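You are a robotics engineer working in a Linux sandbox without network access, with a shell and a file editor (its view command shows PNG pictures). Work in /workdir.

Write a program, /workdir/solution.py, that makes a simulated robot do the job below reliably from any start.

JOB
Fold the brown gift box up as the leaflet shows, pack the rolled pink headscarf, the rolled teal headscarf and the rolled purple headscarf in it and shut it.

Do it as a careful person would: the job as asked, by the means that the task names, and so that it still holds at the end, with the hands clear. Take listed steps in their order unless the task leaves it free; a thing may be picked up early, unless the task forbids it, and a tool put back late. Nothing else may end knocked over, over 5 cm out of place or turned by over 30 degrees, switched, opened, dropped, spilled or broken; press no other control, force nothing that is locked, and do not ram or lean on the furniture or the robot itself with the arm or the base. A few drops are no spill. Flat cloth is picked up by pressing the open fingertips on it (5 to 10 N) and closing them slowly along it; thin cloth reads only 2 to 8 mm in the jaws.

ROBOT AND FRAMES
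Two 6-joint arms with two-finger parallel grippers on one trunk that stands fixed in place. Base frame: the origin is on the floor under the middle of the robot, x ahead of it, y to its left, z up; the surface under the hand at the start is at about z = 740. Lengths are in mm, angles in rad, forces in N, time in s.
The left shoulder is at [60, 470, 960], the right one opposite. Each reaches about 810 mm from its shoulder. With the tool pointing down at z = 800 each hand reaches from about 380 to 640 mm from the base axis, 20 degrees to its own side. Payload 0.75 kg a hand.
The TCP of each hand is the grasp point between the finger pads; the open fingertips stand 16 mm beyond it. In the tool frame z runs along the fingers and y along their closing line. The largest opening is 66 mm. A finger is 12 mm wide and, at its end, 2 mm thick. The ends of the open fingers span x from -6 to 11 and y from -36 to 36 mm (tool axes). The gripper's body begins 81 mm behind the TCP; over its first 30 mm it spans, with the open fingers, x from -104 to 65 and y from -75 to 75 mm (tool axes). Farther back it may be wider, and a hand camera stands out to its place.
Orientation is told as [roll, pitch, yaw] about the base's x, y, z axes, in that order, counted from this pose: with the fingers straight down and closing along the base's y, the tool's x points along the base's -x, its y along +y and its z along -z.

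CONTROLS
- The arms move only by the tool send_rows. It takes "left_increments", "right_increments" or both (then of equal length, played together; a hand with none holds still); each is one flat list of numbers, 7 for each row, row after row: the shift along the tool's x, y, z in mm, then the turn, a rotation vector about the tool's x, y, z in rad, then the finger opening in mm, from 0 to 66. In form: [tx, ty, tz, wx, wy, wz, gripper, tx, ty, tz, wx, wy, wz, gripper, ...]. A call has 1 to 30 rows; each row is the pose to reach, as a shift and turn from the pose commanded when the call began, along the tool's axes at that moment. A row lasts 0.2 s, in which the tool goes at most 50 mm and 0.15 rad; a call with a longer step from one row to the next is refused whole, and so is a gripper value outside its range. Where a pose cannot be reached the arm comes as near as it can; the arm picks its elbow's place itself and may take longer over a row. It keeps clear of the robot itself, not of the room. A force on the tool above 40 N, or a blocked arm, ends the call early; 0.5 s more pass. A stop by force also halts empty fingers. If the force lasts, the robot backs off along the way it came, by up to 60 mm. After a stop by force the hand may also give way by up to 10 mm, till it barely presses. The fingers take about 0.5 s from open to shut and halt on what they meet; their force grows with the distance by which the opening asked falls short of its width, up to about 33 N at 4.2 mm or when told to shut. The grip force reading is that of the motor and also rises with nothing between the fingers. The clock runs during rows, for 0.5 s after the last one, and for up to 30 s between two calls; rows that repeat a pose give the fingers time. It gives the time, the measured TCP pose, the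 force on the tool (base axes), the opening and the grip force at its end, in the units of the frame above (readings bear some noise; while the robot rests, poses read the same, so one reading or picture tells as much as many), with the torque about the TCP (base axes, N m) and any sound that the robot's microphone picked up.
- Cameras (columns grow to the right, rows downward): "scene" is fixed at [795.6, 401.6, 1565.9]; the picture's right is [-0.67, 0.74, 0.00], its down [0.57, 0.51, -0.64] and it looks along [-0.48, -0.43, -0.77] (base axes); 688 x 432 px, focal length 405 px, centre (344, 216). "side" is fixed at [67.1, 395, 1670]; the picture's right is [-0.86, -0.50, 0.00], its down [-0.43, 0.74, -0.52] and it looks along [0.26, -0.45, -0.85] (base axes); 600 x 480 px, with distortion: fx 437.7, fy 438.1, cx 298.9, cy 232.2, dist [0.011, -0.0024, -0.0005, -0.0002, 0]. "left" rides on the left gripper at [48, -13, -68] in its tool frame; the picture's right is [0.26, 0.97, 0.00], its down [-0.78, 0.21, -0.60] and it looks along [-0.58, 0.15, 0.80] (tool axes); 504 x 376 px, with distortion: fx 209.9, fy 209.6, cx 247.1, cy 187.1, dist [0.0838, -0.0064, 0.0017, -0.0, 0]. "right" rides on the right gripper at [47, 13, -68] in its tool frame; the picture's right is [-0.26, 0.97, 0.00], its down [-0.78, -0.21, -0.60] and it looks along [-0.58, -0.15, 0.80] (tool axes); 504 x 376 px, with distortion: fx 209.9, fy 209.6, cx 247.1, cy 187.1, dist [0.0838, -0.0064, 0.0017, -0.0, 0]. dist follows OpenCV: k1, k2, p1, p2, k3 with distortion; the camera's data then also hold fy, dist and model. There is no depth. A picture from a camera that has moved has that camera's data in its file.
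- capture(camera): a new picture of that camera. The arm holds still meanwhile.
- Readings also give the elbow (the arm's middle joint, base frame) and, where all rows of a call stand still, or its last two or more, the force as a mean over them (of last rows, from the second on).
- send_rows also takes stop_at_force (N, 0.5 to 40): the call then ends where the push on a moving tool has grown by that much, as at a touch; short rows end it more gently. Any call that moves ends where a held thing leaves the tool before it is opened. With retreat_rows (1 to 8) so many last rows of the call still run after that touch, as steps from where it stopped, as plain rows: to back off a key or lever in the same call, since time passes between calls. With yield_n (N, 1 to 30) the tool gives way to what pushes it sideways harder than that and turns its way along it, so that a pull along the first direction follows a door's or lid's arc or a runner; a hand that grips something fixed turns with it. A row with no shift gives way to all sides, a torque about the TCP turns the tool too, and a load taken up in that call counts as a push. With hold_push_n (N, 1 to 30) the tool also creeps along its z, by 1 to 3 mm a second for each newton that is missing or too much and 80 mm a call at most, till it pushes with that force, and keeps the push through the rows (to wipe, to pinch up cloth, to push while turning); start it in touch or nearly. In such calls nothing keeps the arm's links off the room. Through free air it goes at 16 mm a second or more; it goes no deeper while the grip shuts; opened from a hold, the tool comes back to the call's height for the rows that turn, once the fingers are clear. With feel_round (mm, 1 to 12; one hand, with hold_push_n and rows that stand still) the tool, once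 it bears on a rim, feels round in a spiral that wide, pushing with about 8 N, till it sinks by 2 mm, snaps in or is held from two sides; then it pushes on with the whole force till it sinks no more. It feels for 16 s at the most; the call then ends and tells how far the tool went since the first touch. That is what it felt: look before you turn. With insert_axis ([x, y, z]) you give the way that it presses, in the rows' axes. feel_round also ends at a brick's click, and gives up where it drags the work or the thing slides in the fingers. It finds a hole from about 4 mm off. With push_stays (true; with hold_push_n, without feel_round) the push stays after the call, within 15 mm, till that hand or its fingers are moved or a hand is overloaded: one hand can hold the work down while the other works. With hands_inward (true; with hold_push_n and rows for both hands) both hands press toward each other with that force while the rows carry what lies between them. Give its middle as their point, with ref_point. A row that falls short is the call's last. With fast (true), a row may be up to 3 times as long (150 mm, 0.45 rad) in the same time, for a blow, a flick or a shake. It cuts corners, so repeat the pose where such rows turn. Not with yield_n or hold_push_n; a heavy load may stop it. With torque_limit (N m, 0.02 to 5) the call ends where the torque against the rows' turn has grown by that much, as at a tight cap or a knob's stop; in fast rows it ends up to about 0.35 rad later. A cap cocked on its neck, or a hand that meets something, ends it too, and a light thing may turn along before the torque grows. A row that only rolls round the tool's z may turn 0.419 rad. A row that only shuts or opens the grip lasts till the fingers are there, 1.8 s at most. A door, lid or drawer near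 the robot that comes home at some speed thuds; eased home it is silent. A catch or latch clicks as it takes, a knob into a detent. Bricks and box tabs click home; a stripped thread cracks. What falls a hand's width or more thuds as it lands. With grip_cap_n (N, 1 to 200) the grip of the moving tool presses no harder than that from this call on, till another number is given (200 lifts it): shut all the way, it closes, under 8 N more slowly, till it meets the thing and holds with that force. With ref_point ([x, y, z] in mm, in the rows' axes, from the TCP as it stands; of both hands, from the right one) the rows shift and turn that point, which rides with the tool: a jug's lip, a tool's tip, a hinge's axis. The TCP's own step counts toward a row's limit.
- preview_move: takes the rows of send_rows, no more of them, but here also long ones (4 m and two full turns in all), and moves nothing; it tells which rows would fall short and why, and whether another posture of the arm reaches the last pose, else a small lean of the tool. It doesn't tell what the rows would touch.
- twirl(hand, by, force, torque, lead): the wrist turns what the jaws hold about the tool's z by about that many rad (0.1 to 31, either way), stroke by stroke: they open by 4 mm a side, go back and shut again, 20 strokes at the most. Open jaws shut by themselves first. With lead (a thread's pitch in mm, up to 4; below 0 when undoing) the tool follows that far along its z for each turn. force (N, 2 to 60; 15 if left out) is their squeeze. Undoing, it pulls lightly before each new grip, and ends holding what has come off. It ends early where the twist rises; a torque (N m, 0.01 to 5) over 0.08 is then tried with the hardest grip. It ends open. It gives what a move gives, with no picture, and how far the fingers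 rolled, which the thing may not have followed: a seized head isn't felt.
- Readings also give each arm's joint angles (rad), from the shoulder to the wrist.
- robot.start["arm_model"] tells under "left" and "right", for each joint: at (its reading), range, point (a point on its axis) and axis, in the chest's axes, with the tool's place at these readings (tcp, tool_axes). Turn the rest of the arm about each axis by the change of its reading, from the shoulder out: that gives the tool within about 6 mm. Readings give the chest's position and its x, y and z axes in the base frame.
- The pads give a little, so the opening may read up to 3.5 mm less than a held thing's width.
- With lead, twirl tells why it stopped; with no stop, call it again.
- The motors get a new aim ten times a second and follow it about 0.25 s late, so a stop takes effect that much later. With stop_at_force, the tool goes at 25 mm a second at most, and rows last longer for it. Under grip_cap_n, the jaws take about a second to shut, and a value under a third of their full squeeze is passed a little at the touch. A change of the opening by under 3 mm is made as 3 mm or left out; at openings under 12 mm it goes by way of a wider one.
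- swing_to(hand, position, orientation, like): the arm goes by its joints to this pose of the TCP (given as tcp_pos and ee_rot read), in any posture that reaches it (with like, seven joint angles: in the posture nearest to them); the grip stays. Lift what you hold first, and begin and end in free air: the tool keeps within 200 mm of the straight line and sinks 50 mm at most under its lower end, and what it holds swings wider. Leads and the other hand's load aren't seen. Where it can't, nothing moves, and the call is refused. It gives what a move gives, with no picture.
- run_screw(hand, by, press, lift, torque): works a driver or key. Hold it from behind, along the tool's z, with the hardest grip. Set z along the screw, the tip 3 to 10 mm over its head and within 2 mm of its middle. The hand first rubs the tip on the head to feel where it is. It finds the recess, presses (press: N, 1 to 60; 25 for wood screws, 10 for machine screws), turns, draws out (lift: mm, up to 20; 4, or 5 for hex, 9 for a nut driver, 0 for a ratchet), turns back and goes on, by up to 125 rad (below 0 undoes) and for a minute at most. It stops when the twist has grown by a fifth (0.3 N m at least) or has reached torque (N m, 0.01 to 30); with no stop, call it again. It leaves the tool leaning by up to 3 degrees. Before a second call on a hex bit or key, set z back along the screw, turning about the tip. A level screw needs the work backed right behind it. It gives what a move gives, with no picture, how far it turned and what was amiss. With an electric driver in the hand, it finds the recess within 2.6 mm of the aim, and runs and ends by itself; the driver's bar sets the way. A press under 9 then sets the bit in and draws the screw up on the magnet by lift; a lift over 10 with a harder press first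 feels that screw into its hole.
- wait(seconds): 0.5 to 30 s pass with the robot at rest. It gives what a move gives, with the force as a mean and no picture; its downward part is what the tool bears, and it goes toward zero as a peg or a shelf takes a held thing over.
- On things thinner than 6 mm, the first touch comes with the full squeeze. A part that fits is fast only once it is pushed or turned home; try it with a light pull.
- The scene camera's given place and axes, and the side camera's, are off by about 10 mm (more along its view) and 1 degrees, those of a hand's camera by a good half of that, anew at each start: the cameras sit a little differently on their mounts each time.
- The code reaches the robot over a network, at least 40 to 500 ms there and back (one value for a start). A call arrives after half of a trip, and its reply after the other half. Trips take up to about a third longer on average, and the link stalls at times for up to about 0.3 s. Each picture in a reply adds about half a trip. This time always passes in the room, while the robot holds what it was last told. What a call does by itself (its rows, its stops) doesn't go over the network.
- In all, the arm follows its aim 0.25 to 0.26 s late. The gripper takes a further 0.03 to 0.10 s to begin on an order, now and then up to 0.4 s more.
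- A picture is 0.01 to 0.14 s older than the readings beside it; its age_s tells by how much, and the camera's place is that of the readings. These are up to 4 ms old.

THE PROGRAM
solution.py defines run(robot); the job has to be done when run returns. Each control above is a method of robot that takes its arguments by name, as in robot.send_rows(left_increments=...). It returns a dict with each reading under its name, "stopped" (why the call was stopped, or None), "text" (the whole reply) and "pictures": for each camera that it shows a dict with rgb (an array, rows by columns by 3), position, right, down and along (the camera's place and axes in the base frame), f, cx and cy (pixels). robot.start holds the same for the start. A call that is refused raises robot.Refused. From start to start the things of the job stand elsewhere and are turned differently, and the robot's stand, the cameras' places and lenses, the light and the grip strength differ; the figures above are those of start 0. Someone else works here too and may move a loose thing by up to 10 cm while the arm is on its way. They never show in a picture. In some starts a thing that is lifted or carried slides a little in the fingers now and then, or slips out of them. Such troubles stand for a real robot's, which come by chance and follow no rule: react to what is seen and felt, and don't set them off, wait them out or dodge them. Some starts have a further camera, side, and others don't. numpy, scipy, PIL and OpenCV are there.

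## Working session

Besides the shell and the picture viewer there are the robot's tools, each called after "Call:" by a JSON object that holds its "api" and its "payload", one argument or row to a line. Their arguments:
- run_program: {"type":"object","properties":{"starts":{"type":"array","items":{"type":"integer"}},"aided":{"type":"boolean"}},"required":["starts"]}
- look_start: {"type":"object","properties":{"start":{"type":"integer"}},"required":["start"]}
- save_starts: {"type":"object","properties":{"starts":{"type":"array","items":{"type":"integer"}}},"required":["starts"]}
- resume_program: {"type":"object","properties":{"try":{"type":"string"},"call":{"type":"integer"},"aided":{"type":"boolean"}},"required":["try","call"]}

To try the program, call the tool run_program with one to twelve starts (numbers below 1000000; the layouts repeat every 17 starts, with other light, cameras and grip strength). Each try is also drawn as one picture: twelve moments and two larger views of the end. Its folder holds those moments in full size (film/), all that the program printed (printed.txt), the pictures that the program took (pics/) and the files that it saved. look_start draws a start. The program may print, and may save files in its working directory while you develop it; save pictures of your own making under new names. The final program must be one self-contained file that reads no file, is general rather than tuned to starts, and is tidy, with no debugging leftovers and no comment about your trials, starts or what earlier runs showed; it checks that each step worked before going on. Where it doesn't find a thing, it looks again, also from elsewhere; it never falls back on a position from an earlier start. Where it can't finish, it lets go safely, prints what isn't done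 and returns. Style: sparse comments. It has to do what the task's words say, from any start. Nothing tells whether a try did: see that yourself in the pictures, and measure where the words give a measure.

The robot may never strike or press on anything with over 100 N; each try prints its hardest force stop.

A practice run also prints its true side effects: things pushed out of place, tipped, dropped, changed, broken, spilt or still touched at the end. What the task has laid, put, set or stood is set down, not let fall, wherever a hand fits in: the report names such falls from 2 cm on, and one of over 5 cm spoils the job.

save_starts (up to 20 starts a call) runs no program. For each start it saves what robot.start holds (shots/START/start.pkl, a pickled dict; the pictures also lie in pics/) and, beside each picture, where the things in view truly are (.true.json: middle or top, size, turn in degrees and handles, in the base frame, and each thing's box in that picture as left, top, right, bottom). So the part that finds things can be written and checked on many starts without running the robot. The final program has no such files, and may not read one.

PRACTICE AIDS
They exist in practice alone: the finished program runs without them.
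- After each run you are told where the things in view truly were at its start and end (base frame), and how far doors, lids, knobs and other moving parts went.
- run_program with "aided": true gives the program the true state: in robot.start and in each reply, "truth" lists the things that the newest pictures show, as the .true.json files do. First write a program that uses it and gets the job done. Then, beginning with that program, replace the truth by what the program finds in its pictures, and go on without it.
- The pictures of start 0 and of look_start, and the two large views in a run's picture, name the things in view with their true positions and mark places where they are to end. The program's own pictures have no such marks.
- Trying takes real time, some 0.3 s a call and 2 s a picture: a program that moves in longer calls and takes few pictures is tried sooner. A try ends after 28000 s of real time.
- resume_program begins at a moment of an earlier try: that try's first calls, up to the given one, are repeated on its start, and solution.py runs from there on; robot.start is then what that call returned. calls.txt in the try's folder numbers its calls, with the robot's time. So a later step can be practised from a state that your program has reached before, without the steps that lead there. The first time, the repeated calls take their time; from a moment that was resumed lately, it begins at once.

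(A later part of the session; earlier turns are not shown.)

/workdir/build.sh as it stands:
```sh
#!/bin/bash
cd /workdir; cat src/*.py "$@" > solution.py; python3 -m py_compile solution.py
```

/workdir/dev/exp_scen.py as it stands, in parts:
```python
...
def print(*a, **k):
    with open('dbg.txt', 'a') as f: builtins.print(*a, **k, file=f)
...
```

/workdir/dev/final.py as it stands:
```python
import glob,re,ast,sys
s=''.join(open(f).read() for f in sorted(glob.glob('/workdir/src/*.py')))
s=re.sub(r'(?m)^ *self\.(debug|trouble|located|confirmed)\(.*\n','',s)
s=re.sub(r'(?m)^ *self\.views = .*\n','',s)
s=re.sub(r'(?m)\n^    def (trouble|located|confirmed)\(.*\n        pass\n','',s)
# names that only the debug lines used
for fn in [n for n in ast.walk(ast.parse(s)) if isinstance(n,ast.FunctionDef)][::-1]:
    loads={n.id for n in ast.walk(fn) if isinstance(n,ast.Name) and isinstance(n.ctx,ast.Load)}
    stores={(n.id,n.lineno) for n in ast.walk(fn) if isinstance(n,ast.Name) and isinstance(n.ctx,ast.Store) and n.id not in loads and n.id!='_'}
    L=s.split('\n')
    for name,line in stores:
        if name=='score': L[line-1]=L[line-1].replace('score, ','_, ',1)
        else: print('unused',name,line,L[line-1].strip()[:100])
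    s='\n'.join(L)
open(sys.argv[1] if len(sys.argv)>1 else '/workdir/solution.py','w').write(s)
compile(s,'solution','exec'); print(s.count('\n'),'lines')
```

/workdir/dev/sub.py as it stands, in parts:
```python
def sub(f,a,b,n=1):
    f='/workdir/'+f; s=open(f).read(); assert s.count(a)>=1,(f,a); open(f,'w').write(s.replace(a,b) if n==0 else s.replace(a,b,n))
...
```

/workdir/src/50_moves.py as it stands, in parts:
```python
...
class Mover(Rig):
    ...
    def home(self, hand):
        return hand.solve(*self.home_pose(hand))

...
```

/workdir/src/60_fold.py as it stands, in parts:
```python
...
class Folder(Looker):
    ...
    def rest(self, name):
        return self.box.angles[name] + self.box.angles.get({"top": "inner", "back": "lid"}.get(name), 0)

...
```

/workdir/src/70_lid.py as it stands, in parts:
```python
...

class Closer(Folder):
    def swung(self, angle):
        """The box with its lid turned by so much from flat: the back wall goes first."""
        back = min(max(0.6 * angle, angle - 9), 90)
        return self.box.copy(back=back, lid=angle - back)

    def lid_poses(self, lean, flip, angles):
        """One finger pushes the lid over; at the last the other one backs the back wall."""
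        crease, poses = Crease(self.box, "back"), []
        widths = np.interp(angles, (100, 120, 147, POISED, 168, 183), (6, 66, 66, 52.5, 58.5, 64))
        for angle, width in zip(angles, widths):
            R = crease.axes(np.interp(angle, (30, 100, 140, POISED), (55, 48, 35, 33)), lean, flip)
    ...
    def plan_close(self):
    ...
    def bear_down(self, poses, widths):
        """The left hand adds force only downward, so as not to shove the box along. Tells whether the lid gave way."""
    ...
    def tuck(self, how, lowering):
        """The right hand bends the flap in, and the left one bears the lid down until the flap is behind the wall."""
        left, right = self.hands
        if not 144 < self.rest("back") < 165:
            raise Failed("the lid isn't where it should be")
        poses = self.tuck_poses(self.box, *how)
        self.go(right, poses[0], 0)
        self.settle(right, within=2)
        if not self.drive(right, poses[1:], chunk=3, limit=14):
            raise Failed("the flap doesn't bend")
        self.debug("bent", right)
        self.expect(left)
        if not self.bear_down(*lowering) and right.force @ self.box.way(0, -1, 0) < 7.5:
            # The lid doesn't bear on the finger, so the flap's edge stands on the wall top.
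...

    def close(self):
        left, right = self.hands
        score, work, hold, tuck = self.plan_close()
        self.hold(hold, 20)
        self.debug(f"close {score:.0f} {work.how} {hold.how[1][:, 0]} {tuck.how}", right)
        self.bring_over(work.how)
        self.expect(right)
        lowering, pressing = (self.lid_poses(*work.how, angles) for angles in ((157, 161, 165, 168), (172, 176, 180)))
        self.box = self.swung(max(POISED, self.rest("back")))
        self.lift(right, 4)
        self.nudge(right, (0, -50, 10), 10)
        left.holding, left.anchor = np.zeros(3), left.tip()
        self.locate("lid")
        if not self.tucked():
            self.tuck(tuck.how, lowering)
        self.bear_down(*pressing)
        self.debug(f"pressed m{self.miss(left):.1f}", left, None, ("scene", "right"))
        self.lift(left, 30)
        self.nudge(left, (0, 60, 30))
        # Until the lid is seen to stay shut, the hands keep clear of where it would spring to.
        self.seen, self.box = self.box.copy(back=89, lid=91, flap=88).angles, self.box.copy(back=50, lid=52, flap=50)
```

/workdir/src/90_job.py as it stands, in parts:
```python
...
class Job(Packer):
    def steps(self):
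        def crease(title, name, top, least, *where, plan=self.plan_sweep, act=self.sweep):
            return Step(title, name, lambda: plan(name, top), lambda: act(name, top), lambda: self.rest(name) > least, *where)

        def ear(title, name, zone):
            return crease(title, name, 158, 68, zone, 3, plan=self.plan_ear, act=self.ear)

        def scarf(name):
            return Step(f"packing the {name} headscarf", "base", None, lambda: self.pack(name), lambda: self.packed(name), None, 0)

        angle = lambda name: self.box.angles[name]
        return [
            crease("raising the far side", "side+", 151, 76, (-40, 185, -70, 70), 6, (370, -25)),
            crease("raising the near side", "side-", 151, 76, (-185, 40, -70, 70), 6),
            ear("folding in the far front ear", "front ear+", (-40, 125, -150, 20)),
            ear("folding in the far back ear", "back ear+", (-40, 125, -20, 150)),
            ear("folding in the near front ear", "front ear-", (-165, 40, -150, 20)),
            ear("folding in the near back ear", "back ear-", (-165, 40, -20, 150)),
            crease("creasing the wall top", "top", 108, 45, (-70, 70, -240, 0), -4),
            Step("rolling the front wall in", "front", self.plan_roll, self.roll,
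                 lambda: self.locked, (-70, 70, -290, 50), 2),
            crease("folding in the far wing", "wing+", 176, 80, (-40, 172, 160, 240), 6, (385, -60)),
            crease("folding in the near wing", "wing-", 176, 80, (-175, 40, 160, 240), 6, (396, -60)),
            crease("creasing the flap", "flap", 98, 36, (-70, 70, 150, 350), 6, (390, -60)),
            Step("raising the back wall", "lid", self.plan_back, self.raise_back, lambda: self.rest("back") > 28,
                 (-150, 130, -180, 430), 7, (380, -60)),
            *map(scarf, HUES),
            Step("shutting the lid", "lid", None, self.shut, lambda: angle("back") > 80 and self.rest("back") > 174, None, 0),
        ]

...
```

```bash
cd /workdir; python3 - <<'E'
import sys; sys.path.insert(0,'dev')
from sub import *
import inspect; print(inspect.getsource(sub))
E
sed -n 1,330p src/50_moves.py
```

```text
def sub(f,a,b,n=1):
    f='/workdir/'+f; s=open(f).read(); assert s.count(a)>=1,(f,a); open(f,'w').write(s.replace(a,b) if n==0 else s.replace(a,b,n))



# ---------------------------------------------------------------- moving about

BRACE = vec(0.55, 0.55, 0)


def worth(room):
    return min(room, 9 + 0.25 * room)


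def card_room(gap):
    return min(12 + gap, 3 + 2 * gap)


class Move:
    def __init__(self, hand, poses, width, cost, how=None):
        self.hand, self.poses, self.width, self.cost, self.how = hand, poses, width, cost, how
        self.path, self.shapes, self.room, self.aim = [], [], 0.0, None

    def lean_on(self, force, index):
        """The posture that the arm is told while it pushes; the robot keeps that clear of the other arm's, too."""
        q = self.path[index]
        self.aim = Shape(self.hand, q + self.hand.give(q, force), self.shapes[index].width)
        return self


class Mover(Rig):
    """Moves the hands round what is on the table."""

    def __init__(self, robot):
        super().__init__(robot)
        self.box, self.leaflet, self.scarves, self.setbacks = None, None, {}, 0

    def things(self):
        clouds = [s.points() for s in self.scarves.values() if s] + ([self.box.points()] if self.box else [])
        return np.vstack(clouds + [np.zeros((1, 3))])

    def shape(self, hand):
        return Shape(hand, hand.goal, hand.grip)

    def joints(self, hand, poses, slack=10):
        path = []
        for pose in poses:
            q = hand.solve(*pose, slack)
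            if q is None or path and np.abs(q - path[-1]).max() > 1.2:
                return None
            path.append(q)
        return path

    def follow(self, hand, poses, grip=None, push=None, slack=10, **options):
        """While this hand pushes, a hand that holds the box down leans the other way."""
        path, other = self.joints(hand, poses, slack), self.other(hand)
        if path is None:
            raise Failed(f"the {hand.name} hand can't reach")
        paths = {hand: list(zip(path, np.broadcast_to(hand.grip if grip is None else grip, len(path))))}
        pushes = {} if push is None else {hand: np.array(push)}
        if pushes and other.holding is not None:
            paths[other], pushes[other] = [(other.goal, other.grip)], other.holding - pushes[hand] * BRACE
        self.play(paths, pushes, **options)

    def slide(self, hand, pose, grip=None, step=25, **options):
        self.follow(hand, between(hand.pose(hand.goal), pose, step), grip, **options)

    def route(self, hand, q, width):
        """The clearest of some ways to a posture: straight there, or up, across and down."""
        things, other = self.things(), self.shape(self.other(hand))
        ends = hand.pose(hand.goal), hand.pose(q)

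        def gap(q):
            s = Shape(hand, q, width)
            return min(room_gap(s, self.leaflet), s.gap(things), s.gap_to_arm(other), s.fingers[:, 2].min() - TABLE)

        def way_up(pose, q, height, back):
            top = pose[0] - back * pose[1][:, 2] * (1, 1, 0) + UP * max(height - pose[0][2], 0), pose[1]
            path = [q]
            for step in between(pose, top, 25):
                if (nxt := hand.solve(*step)) is None or np.abs(nxt - path[-1]).max() > 0.5:
                    break
                path.append(nxt)
            return path

        best = None
        first, last = gap(hand.goal), gap(q)
        for height, back, home in [(0, 0, False)] + [(TABLE + h, b, home) for home in (False, True)
                                                     for h in (70, 120, 190, 270) for b in (0, h)]:
            up, down = way_up(ends[0], hand.goal, height, back), way_up(ends[1], q, height, back)
            stops = [up[-1]] + [self.home(hand)] * home + [down[-1]]
            path = up[1:] + [x for a, b in zip(stops, stops[1:]) for x in joint_line(a, b)] + down[-2::-1]
            places = np.array([hand.pose(x)[0] for x in path])
            need = np.minimum(20, np.minimum(first + 0.1 * np.linalg.norm(places - ends[0][0], axis=1),
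                                             last + 0.1 * np.linalg.norm(places - ends[1][0], axis=1)) - 2)
            gaps = np.array([gap(x) for x in path])
            if best is None or (gaps - need).min() > best[0]:
                best = (gaps - need).min(), path, places, gaps
            if best[0] >= 0:
                break
        # The arm cuts corners by about half a step, so steps are short where room is scarce.
        spare, path, places, gaps = best
        steps = np.linalg.norm(np.diff(np.vstack([ends[0][0], places]), axis=0), axis=1)
        parts = np.ceil(steps / np.maximum(10, 1.2 * np.minimum(gaps, np.r_[first, gaps[:-1]])) + 1e-6).astype(int)
        return spare, [x for a, b, n in zip([hand.goal] + path, path, parts) for x in np.linspace(a, b, n + 1)[1:]]

    def go(self, hand, pose, grip=None):
        q, grip = hand.solve(*pose, 10), hand.grip if grip is None else grip
        if q is None:
            raise Failed(f"the {hand.name} hand can't reach")
        spare, path = self.route(hand, q, max(grip, hand.grip))
        other = self.other(hand)
        if spare < 0 and other.holding is None and np.abs(other.goal - self.home(other)).max() > 0.1:
            self.play({other: [(x, other.grip) for x in self.route(other, self.home(other), other.grip)[1]]})
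            spare, path = self.route(hand, q, max(grip, hand.grip))
        if spare < -15:
            raise Failed(f"no free way for the {hand.name} hand")
        start = hand.pose(hand.goal)[0]
        early = [np.linalg.norm(hand.pose(x)[0] - start) < 50 and i < len(path) - 4 for i, x in enumerate(path)]
        self.play({hand: [(x, min(grip, hand.grip) if near else grip) for x, near in zip(path, early)]})

    @staticmethod
    def home_pose(hand):
        return vec(290, 370 * hand.side, 990), aim(-UP, (-1, 0, 0))

    def home(self, hand):
        return hand.solve(*self.home_pose(hand))

    def park(self, *hands):
        for hand in hands:
            self.go(hand, self.home_pose(hand))

    def rate(self, options, avoid, card=card_room, until=99, shy=0):
        """The moves that the arms can make, best first, and somewhat shuffled after setbacks.

        The points to avoid count for the first `until` poses of each. A pressing hand is aimed beyond
        its place, so it keeps `shy` millimetres more from the robot's stand.
        """
        rated, chance = [], np.random.default_rng(self.setbacks)
        for move in options:
            move.cost += chance.uniform(-2, 3) * (self.setbacks > 1)
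            path = move.path = self.joints(move.hand, move.poses, 0)
            if path is None:
                continue
            move.room = min([ease(q) + 8 for q in path] + [22])
            for q, width in zip(path, np.broadcast_to(move.width, len(path))):
                move.shapes.append(shape := Shape(move.hand, q, width))
                gap = shape.gap(avoid) if len(move.shapes) <= until else 48
                move.room = min(move.room, room_gap(shape, self.leaflet, shy), card(gap))
                if move.room <= -3:
                    break
            else:
                rated.append(move)
        return sorted(rated, key=lambda m: m.cost - worth(m.room))

    @staticmethod
    def pair(works, holds):
        """The best move of one hand together with a hold by the other."""
        best = -99, None, None
        hope = lambda pair: worth(min(m.room for m in pair)) - sum(m.cost for m in pair)
        pairs = sorted((p for p in product(works, holds) if p[0].hand is not p[1].hand), key=hope, reverse=True)
        for work, hold in pairs[:6000]:
            room, cost = min(work.room, hold.room), work.cost + hold.cost
            if worth(room) - cost <= best[0]:
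                break
            if work.aim and hold.aim:
                room = min(room, work.aim.gap_to_arm(hold.aim))
            for shape in work.shapes[::-1]:
                if room > -3 and worth(room) - cost > best[0]:
                    room = min(room, shape.gap_to_arm(hold.shapes[-1]) - 3)
            if room > -3 and worth(room) - cost > best[0]:
                best = worth(room) - cost, work, hold
        if not best[1]:
            raise Failed("no room for both hands")
        return best

    def holds(self, spots, avoid, hands=None, later=(), width=36, height=CARD, leans=(20, 33, 43)):
        """Ways to press both tips on flat card, now and as the box lies later."""
        options, box = [], self.box
        for hand, (cost, spot), lean, way, flip in product(hands or self.hands, spots, leans, (-60, -30, 0, 30), (1, -1)):
            back = rot_z(hand.side * rad(90 - way))[:, 0]
            R = aim(-UP * np.cos(rad(lean)) - back * np.sin(rad(lean)), back * flip)
            poses = [touch_pose(b.at(*spot, height), rot_z(b.yaw - box.yaw) @ R) for b in (box, *later)]
            options.append(Move(hand, [raised(poses[0], 25)] + poses, width, cost + lean / 12 + abs(way) / 40, (spot, R)))
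        return self.rate(options, avoid, until=2, shy=11)

    def make_room(self, move):
        other = self.other(move.hand)
        if other.holding is None and min(s.gap_to_arm(self.shape(other)) for s in move.shapes) < 30:
            self.park(other)

    def hold(self, move, force):
        hand = move.hand
        self.make_room(move)
        self.go(hand, move.poses[0], move.width)
        self.confirm(hand)
        self.slide(hand, raised(move.poses[1], 1), step=8)
        hand.holding = self.press(hand, -UP * force)
        hand.anchor = hand.tip()
        return hand.holding

    def leaflet_gap(self, points):
        return self.leaflet.gap(points).min() if self.leaflet else 99.0

    def track(self, target):
        """Places of the box on its way to a target, kept back from the leaflet."""
        start, end = (vec(b.x, b.y, b.yaw) for b in (self.box, target))
        count = int(np.abs((end - start) * (1, 1, 250)).max() / 6) + 3
        places = start + np.clip(np.arange(-15, count + 16) / count, 0, 1)[:, None] * (end - start)
        need = min(6, *(self.leaflet_gap(b.points()) for b in (self.box, target))) - 0.5
        for place in places:
            while self.leaflet_gap(Box(*place, target.angles).points()) < need:
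                place[0] -= 3
        order = np.arange(len(places))
        places[:, 0] = (places[:, 0] + 9 * np.abs(order - order[:, None])).min(1)
        keep = np.r_[True, np.abs(np.diff(places, axis=0)).max(1) > 1e-6]
        return [Box(*place, target.angles) for place in places[keep]]

    def drag(self, track, avoid):
        """Slides the box over the table under both hands."""
        box, later = self.box, track[len(track) // 3::len(track) // 3 + 1] + track[-1:]
        flat = lambda *names: all(abs(box.angles[n]) < 4 for n in names)
        fore = [25, -10, -40] + [-98] * flat("front") + [-150] * flat("front", "top")
        hind = [165, 200, 232] + [272] * flat("flap")
        right, left = (self.holds([(abs(x) / 20 + abs(y - ys[-1]) / 12, (x, y)) for x in (-35, 0, 35) for y in ys], avoid, [hand], later,
                                  leans=(8, 22, 38)) for hand, ys in ((self.right, fore), (self.left, hind)))
        _, *moves = self.pair(right, left)
        paths = {}
        for m in moves:
            spot, R = m.how
            path = self.joints(m.hand, [touch_pose(b.at(*spot, CARD), rot_z(b.yaw - box.yaw) @ R) for b in track])
            if path is None:
                raise Failed("the box can't be dragged there")
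            paths[m.hand] = [(q, m.width) for q in path]
        down = {m.hand: self.hold(m, 16) for m in moves}
        for hand in paths:
            hand.holding = None
        pull, done, count = dict.fromkeys(paths, 7.0), 0, 0
        while done < len(track) + 24:
            count = min(count + 1, 6)
            parts = {h: path[done:done + count] or path[-1:] for h, path in paths.items()}
            ahead = {h: (h.pose(part[-1][0])[0] - h.pose()[0]) * (1, 1, 0) for h, part in parts.items()}
            ways = {h: a / max(np.linalg.norm(a), 5) for h, a in ahead.items()}
            # A hand that slides away from its shoulder digs in.
            relief = {h: 6 * max(ways[h] @ unit((h.tip() - h.shoulder) * (1, 1, 0)), 0) for h in paths}
            self.play({h: part + part[-1:] * (len(part) < 3) for h, part in parts.items()},
                      {h: down[h] + relief[h] * UP + pull[h] * ways[h] for h in paths})
            lags = {h: h.pose(h.goal)[0] - h.pose()[0] for h in paths}
            for h, lag in lags.items():
                pull[h] += np.clip(0.2 * lag @ ways[h], -2, 2)
                down[h] = down[h] + 0.4 * (h.force[2] - 16) * UP
            done += count
            if done >= len(track) and max(np.linalg.norm(lag[:2]) for lag in lags.values()) < 4:
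                break
        self.debug(f"dragged to {vec(track[-1].x, track[-1].y, track[-1].yaw * 57.3)} lag {np.array(list(lags.values()))[:, :2].ravel()}")
        self.box = track[-1]
        for m in moves:
            self.unload(m.hand)
        for m in moves:
            self.lift(m.hand)

    def drive(self, hand, poses, grip=None, chunk=1, limit=30):
        """Follows poses on the box against a spring: what the arm trails by is added to its aim as it goes."""
        other, grips = self.other(hand), np.broadcast_to(hand.grip if grip is None else grip, len(poses))
        for end in [*range(chunk, len(poses), chunk), len(poses)]:
            part = slice((end - 1) // chunk * chunk, end)
            for _ in range(3 if chunk == 1 or end == len(poses) else 1):
                path = self.joints(hand, [(p + other.drift(), R) for p, R in poses[part]])
                if path is None:
                    return False
                paths, push = {hand: list(zip(path, grips[part]))}, {}
                if other.holding is not None:
                    paths[other], push[other] = [(other.goal, other.grip)], other.holding + hand.force * BRACE
                self.play(paths, push)
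                if np.linalg.norm(hand.force) > limit:
                    return False
                miss, part = self.miss(hand), slice(end - 1, end)
                hand.load = hand.load + 0.7 * (hand.goal - hand.q) * np.clip(miss - 1.5, 0, 12) / (miss + 1e-6)
                if miss < 4:
                    break
        return True

    def unload(self, hand):
        hand.goal, hand.load, hand.holding = hand.q.copy(), np.zeros(6), None

    def press(self, hand, force):
        """Leans the tips on what they touch; returns the push that the joints are told."""
        push = force * 0.8
        for _ in range(3):
            self.play({hand: [(hand.goal, hand.grip)] * 2}, {hand: push})
            lack = force + hand.force
            if np.linalg.norm(lack) < 0.2 * np.linalg.norm(force) + 1:
                break
            push = push + 0.7 * lack
        return push

    def lift(self, hand, by=25, grip=None):
        self.unload(hand)
        self.play({hand: [(hand.goal, hand.grip)]}, {hand: np.zeros(3)})
        p, R = hand.pose()
        self.follow(hand, between((p, R), (p + by * UP, R), 10), grip, slack=40)

    def withdraw(self):
        """Lets go of everything and takes both hands up, whatever they touch."""
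        self.realign()
        for hand in self.hands:
            hand.holding = None
        for hand in sorted(self.hands, key=lambda h: -h.pose()[0][2]):
            for way in (UP - hand.pose()[1][:, 2], UP, -hand.pose()[1][:, 2]):
                try:
                    if hand.pose()[0][2] < TABLE + 110:
                        grip = min(hand.width + 12 * (hand.squeeze > 4 and hand.width > 1.5), 66)
                        self.play({hand: [(hand.q, grip)] * 3}, {hand: np.zeros(3)}, grip_cap_n=200)
                        hand.laden = False
                        self.slide(hand, (hand.pose()[0] + 65 * unit(way), hand.pose()[1]), step=10, slack=25)
                    break
                except Failed:
                    continue
```

```bash
cd /workdir; grep -h "pressed" runs/0{60,69,70,71}*/dbg.txt | cut -c1-220
```

```text
  1153 pressed m3.6 w61.6/63 g2 F[-1.2  2.1  5.2] [395.0, -69.0] -1.0  {'lid': 93.4, 'flap': 86.3}
  1186 pressed m4.8 w62.4/63 g0 F[-2.3  3.3  4. ] [394.0, -62.0] -1.0  {}
  1134 pressed m2.9 w61.8/63 g0 F[-2.4  3.   2.8] [391.0, -80.0] -3.0  {}
  1383 pressed m5.9 w62.0/63 g1 F[-2.3  2.2  4.6] [388.0, -75.0] -2.0  {'back': 88.0, 'lid': 92.6, 'back ear-': 90.4, 'back ear+': 90.4, 'flap': 87.2}
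  1283 pressed m5.6 w61.8/63 g0 F[-2.2  0.9  2.1] [393.0, -68.0] -1.0  {}
  1023 pressed m16.8 w63.8/63 g5 F[-4.9  8.1 31.5] [393.0, -81.0] -3.0  {}
  1091 pressed m12.6 w62.0/63 g0 F[ 0.  -0.3  1.9] [389.0, -118.0] -1.0  {}
  1317 pressed m4.4 w62.5/63 g0 F[-0.4  1.5  3.1] [388.0, -63.0] -5.0  {}
  1360 pressed m1.7 w63.1/63 g0 F[-0.9  1.8  0. ] [388.0, -67.0] -5.0  {}
  1312 pressed m6.4 w64.8/63 g2 F[-0.5 -1.7  4.6] [382.0, -77.0] 3.0  {'lid': 91.0, 'flap': 88.3}
  1272 pressed m5.3 w62.7/63 g2 F[-0.4 -0.7  4.5] [386.0, -69.0] -5.0  {'lid': 93.2, 'flap': 86.5}
  1518 pressed m6.6 w62.7/63 g0 F[-1.1  1.1  0.3] [376.0, -68.0] -5.0  {}
  1559 pressed m2.6 w63.1/63 g0 F[-1.1  1.4  1. ] [376.0, -70.0] -5.0  {}
  1603 pressed m3.0 w63.1/63 g0 F[-0.4  1.1  1.6] [376.0, -75.0] -5.0  {}
  1646 pressed m1.9 w63.4/63 g0 F[-0.8 -0.1  1.2] [375.0, -77.0] -5.0  {}
  1689 pressed m1.4 w62.5/63 g0 F[-0.3  0.   0.9] [376.0, -78.0] -4.0  {}
```

```bash
cd /workdir; python3 - <<'E'
import sys; sys.path.insert(0,'dev')
from sub import *
sub('src/70_lid.py','class Closer(Folder):\n','class Closer(Folder):\n    pressed = False\n\n')
sub('src/70_lid.py','''        left, right = self.hands
        score, work, hold, tuck = self.plan_close()
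''','''        left, right = self.hands
        self.pressed = False
        score, work, hold, tuck = self.plan_close()
''')
sub('src/70_lid.py','''        self.bear_down(*pressing)
''','''        self.pressed = self.bear_down(*pressing)
''')
sub('src/70_lid.py','''    def close(self):
''','''    def closed(self):
        """The pictures have to be the plainer where the hand didn't feel the lid go home."""
        return self.box.angles["back"] > 77 and self.rest("back") > (171 if self.pressed else 175)

    def close(self):
''')
sub('src/90_job.py','''self.shut, lambda: angle("back") > 80 and self.rest("back") > 174, None, 0)''','''self.shut, self.closed, None, 0)''')
sub('src/90_job.py','''        angle = lambda name: self.box.angles[name]
''','')
E
grep -n "angle(" src/90_job.py; ./build.sh; cat dev/dry.py; time python3 dev/dry.py 2>&1 | tail -120
```

```text
import sys; sys.path.insert(0,'/workdir/dev')
from data import *
import solution as S, multiprocessing as mp, traceback, io, contextlib
LEAF={0:(646,44,-12),1:(647,-26,-15),2:(707,15,18),3:(743,-24,-2),4:(680,14,13),5:(672,120,13),6:(553,94,4),7:(635,90,-19),8:(636,-150,-15),9:(500,-25,5),10:(590,218,-5),11:(535,60,11),12:(496,-16,-3),13:(629,-53,4),14:(536,-121,18),15:(670,-73,-3),16:(681,-60,-9)}
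class Fake:
    class Refused(Exception): pass
    def __init__(s,d): s.start=d; s.r=dict(d,stopped=None,text='',truth=[]); s.n=0
    def __getattr__(s,n):
        def f(**k): s.n+=1; return s.r
        return f
def note(self,reply):
    for h in self.hands: h.q=h.aimed+h.sag-BAND*h.way-h.load; h.width=max(h.grip,40*h.laden); h.force=np.zeros(3)
    return reply
Rig.note=note; Mover.press=lambda s,h,f: f; Mover.debug=lambda *a,**k: None; Rig.realign=lambda s: None
Hand.drift=lambda s: np.zeros(3)
of=Mover.follow
def follow(s,*a,**k):
    try: of(s,*a,**k)
    except Failed: print('[UNREACH',[f.name+str(f.lineno) for f in traceback.extract_stack()[-4:-1]],']',end=' '); raise
Mover.follow=follow
Looker.picture=lambda s,c: s
def locate(s,name):
    n=len(s.box_views(name))
    if s.box.angles['back']==50: s.box=s.box.copy(**s.seen)
    if n<2: print(f'[{name}: {n} views]',end=' ')
Looker.locate=locate; Looker.peek=lambda s,*n: None; Looker.confirm=lambda s,h: None; Packer.still_there=lambda *a: None; _lock=Folder.lock; Folder.lock=lambda s,*a: (_lock(s,*a),setattr(s,"locked",True))
def one(k):
    d,T,_=shot(k); job=Job(Fake(d)); b=T['brown gift box']; job.box=Box(*b['centre'][:2],rad(b['yaw'])); l=LEAF[k%17]; job.leaflet=Leaflet(l[0],l[1],rad(l[2]))
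    job.scarves={n:Scarf(*T[f'rolled {n} headscarf']['centre'][:2],rad(T[f'rolled {n} headscarf']['yaw'])) for n in HUES}
    job.table=(PLAN[...,0]>job.things()[:-1,0].min()-20)&(abs(PLAN[...,1])<600)
    S.find_scarf=lambda v,n: job.scarves[n] and Scarf(**vars(job.scarves[n]))
    out=io.StringIO(); t=time.time()
    od,oc=job.drag,job.carry
    job.drag=lambda tr,av:(print(f'>{tr[-1].x:.0f},{tr[-1].y:.0f},{tr[-1].yaw*57.3:.0f}',end=' '),od(tr,av))
    def carry(n,tg):
        s,a,b=job.plan_carry(n,tg); print(f'{n[:2]}{a.hand.name[0].upper()}{a.how[:2]}{s:.0f}@{b.how.x:.0f},{b.how.y:.0f}'.replace(' ',''),end=' '); oc(n,tg)
    job.carry=carry
    with contextlib.redirect_stdout(out):
        try:
            job.park(*job.hands)
            for st in job.steps():
                if st.plan:
                    a=st.act; st.act=lambda a=a,st=st:(print(f'{st.plan()[0]:.0f}',end=' '),a())
                job.work(st)
        except Exception as e: print('FAIL',st.title,e, '' if isinstance(e,Failed) else traceback.format_exc()[-700:])
    return f'{k:2}: {out.getvalue()} {job.robot.n}c {time.time()-t:.0f}s'
if __name__=='__main__':
    with mp.Pool() as P:
        for o in P.imap(one,[int(a) for a in sys.argv[1:]] or range(17)): print(o,flush=True)
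Still running in the background as job /tmp/bash_jobs.1000/57297533fc57 (pid 15541).
```

```bash
cd /workdir; tail -n 19 /tmp/bash_jobs.1000/57297533fc57/stdout | cut -c1-420
```

```text
    with mp.Pool() as P:
        for o in P.imap(one,[int(a) for a in sys.argv[1:]] or range(17)): print(o,flush=True)
 0: 15 piL[0,0]8@390,440 >398,-25,0 9 >392,-5,0 5 6 4 4 >386,-45,-8 -2 >398,-25,0 1 10 >386,-85,0 9 13 12 piL[-12,0]11@335,-80 teR[0,0]12@437,-80 puR[12,0]5@386,-80  686c 75s
 1: 9 15 >392,-5,0 5 6 4 4 teR[0,0]9@390,-500 >386,-45,-8 -2 >398,-25,0 1 10 >386,-85,0 9 13 piL[0,0]8@420,440 12 piL[-12,0]11@335,-80 teR[0,0]14@437,-80 puR[0,0]7@386,-80  679c 72s
 2: 10 7 5 6 >398,-25,0 5 5 >380,-5,-12 -2 >398,-25,0 teR[0,0]10@450,-420 1 10 >386,-85,0 9 13 piL[0,0]13@390,440 12 piL[-12,0]11@335,-80 teR[0,0]14@437,-80 puR[0,0]7@386,-80  674c 85s
 3: 9 14 >392,-5,0 5 6 4 4 teR[0,0]9@300,-420 >386,-45,-8 puR[0,0]13@420,-400 -2 >398,-25,0 1 10 >386,-85,0 9 13 piL[0,0]12@450,440 12 piL[12,0]12@335,-80 teR[0,0]14@437,-80 puR[0,0]7@386,-80  694c 75s
 4: 6 9 >392,-5,0 5 6 4 4 piL[0,0]10@420,440 >386,-45,-8 teR[0,0]12@390,-400 -2 >398,-25,0 puR[0,0]11@540,-340 1 10 >386,-85,0 9 13 12 piL[-12,0]11@335,-80 teR[0,0]14@437,-80 puR[0,0]7@386,-80  690c 72s
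 5: teR[0,0]9@390,-400 puR[0,0]7@390,-500 >368,-25,0 7 >398,-25,0 9 >392,-5,0 5 6 4 4 >386,-45,-8 -2 >398,-25,0 1 10 >386,-85,0 9 13 12 piL[12,0]11@335,-80 teR[0,0]14@437,-80 puR[0,0]7@386,-80  725c 75s
 6: 14 9 piL[0,0]11@390,440 >392,-5,0 5 5 4 4 teR[0,0]9@390,-480 >374,-25,-4 -2 >398,-25,0 puR[0,0]8@510,-420 1 >386,-65,0 10 9 13 12 piL[-12,0]11@335,-60 teR[0,0]14@437,-60 puR[0,0]7@386,-60  697c 59s
 7: teR[0,0]9@390,-400 12 8 piL[0,0]12@390,440 >392,-5,0 5 6 4 4 >386,-45,-8 puR[-12,0]6@390,-500 -2 >398,-25,0 1 10 >386,-85,0 9 13 12 piL[-12,0]11@335,-80 teR[0,0]14@437,-80 puR[0,0]7@386,-80  691c 68s
 8: 14 teR[-24,0]6@360,-400 >398,-25,0 9 >392,-5,0 5 6 4 4 >386,-45,-8 -2 >398,-25,0 1 10 >386,-85,0 9 13 piL[0,0]13@360,440 12 piL[-12,0]11@335,-80 teR[0,0]14@437,-80 puR[0,0]7@386,-80  700c 69s
 9: 13 puR[0,14]3@300,-400 >386,-85,12 10 piL[0,-14]4@360,440 >338,-5,0 5 5 >386,55,4 4 4 >362,95,-8 -1 >350,55,0 1 >368,-5,8 10 >380,-85,0 9 13 12 piL[-12,0]11@329,-80 teR[0,0]14@431,-80 puR[0,0]7@380,-80  754c 114s
10: 13 puR[0,0]10@390,-400 >398,-25,0 9 >392,-5,0 5 6 4 4 >386,-45,-8 -2 >398,-25,0 1 10 >386,-85,0 9 13 12 piL[-12,0]12@335,-80 teR[24,14]5@437,-80 puR[0,0]7@386,-80  686c 70s
11: 8 >392,-45,8 10 4 5 6 5 >356,-45,-4 -1 >386,-45,4 teR[0,0]11@450,-420 -1 >374,-85,4 9 >392,-85,0 10 13 piL[12,0]8@300,440 12 piL[-12,0]11@341,-80 teR[0,0]14@443,-80 puR[0,0]7@392,-80  707c 65s
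12: 10 piL[0,0]12@390,480 >392,115,0 9 >350,15,-4 4 5 >380,35,4 4 4 >386,75,-4 -1 >374,35,0 teR[0,0]9@450,-420 1 >380,15,4 9 >380,-65,0 9 13 12 piL[-12,0]11@329,-60 teR[0,0]14@431,-60 puR[0,0]7@380,-60  758c 94s
13: 14 piL[0,0]9@390,440 >398,-25,0 9 >392,-5,0 5 6 4 4 >386,-45,-8 -2 >398,-25,0 1 10 >386,-85,0 9 13 12 piL[-12,0]11@335,-80 teR[0,0]14@437,-80 puR[0,0]7@386,-80  687c 70s
14: 6 >386,-25,12 9 >344,-25,8 6 6 >386,-25,12 5 4 piL[0,0]12@390,440 >362,-5,-4 teR[0,0]10@390,-420 -1 >368,35,0 1 >374,-45,4 12 >332,-65,-12 8 13 10 piL[0,0]14@283,-50 teR[0,0]14@383,-71 puR[0,0]6@333,-60  761c 90s
15: 8 8 >386,-25,0 5 6 4 4 >380,-5,-8 -1 >398,-25,0 teR[0,0]10@540,-340 1 10 >386,-85,0 9 13 piL[0,0]12@450,440 12 piL[12,0]12@335,-80 teR[0,0]14@437,-80 puR[0,0]7@386,-80  675c 66s
16: 9 13 piL[0,0]10@390,440 >392,-5,0 5 6 4 4 >386,-45,-8 teR[0,0]7@540,-340 -2 >398,-25,0 1 10 >386,-85,0 9 13 12 piL[-12,0]11@335,-80 teR[0,0]14@437,-80 puR[0,0]7@386,-80  674c 65s
```

```bash
cd /workdir; python3 dev/final.py; cp solution.py backup/final_072.py; rm -rf backup/src_072; cp -r src backup/src_072; grep -n "debug\|truth\|open(\|pickle\|\.save\|imwrite" solution.py; python3 -m pyflakes solution.py 2>&1 | head
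```

```text
2399 lines
python3.13: No module named pyflakes
```

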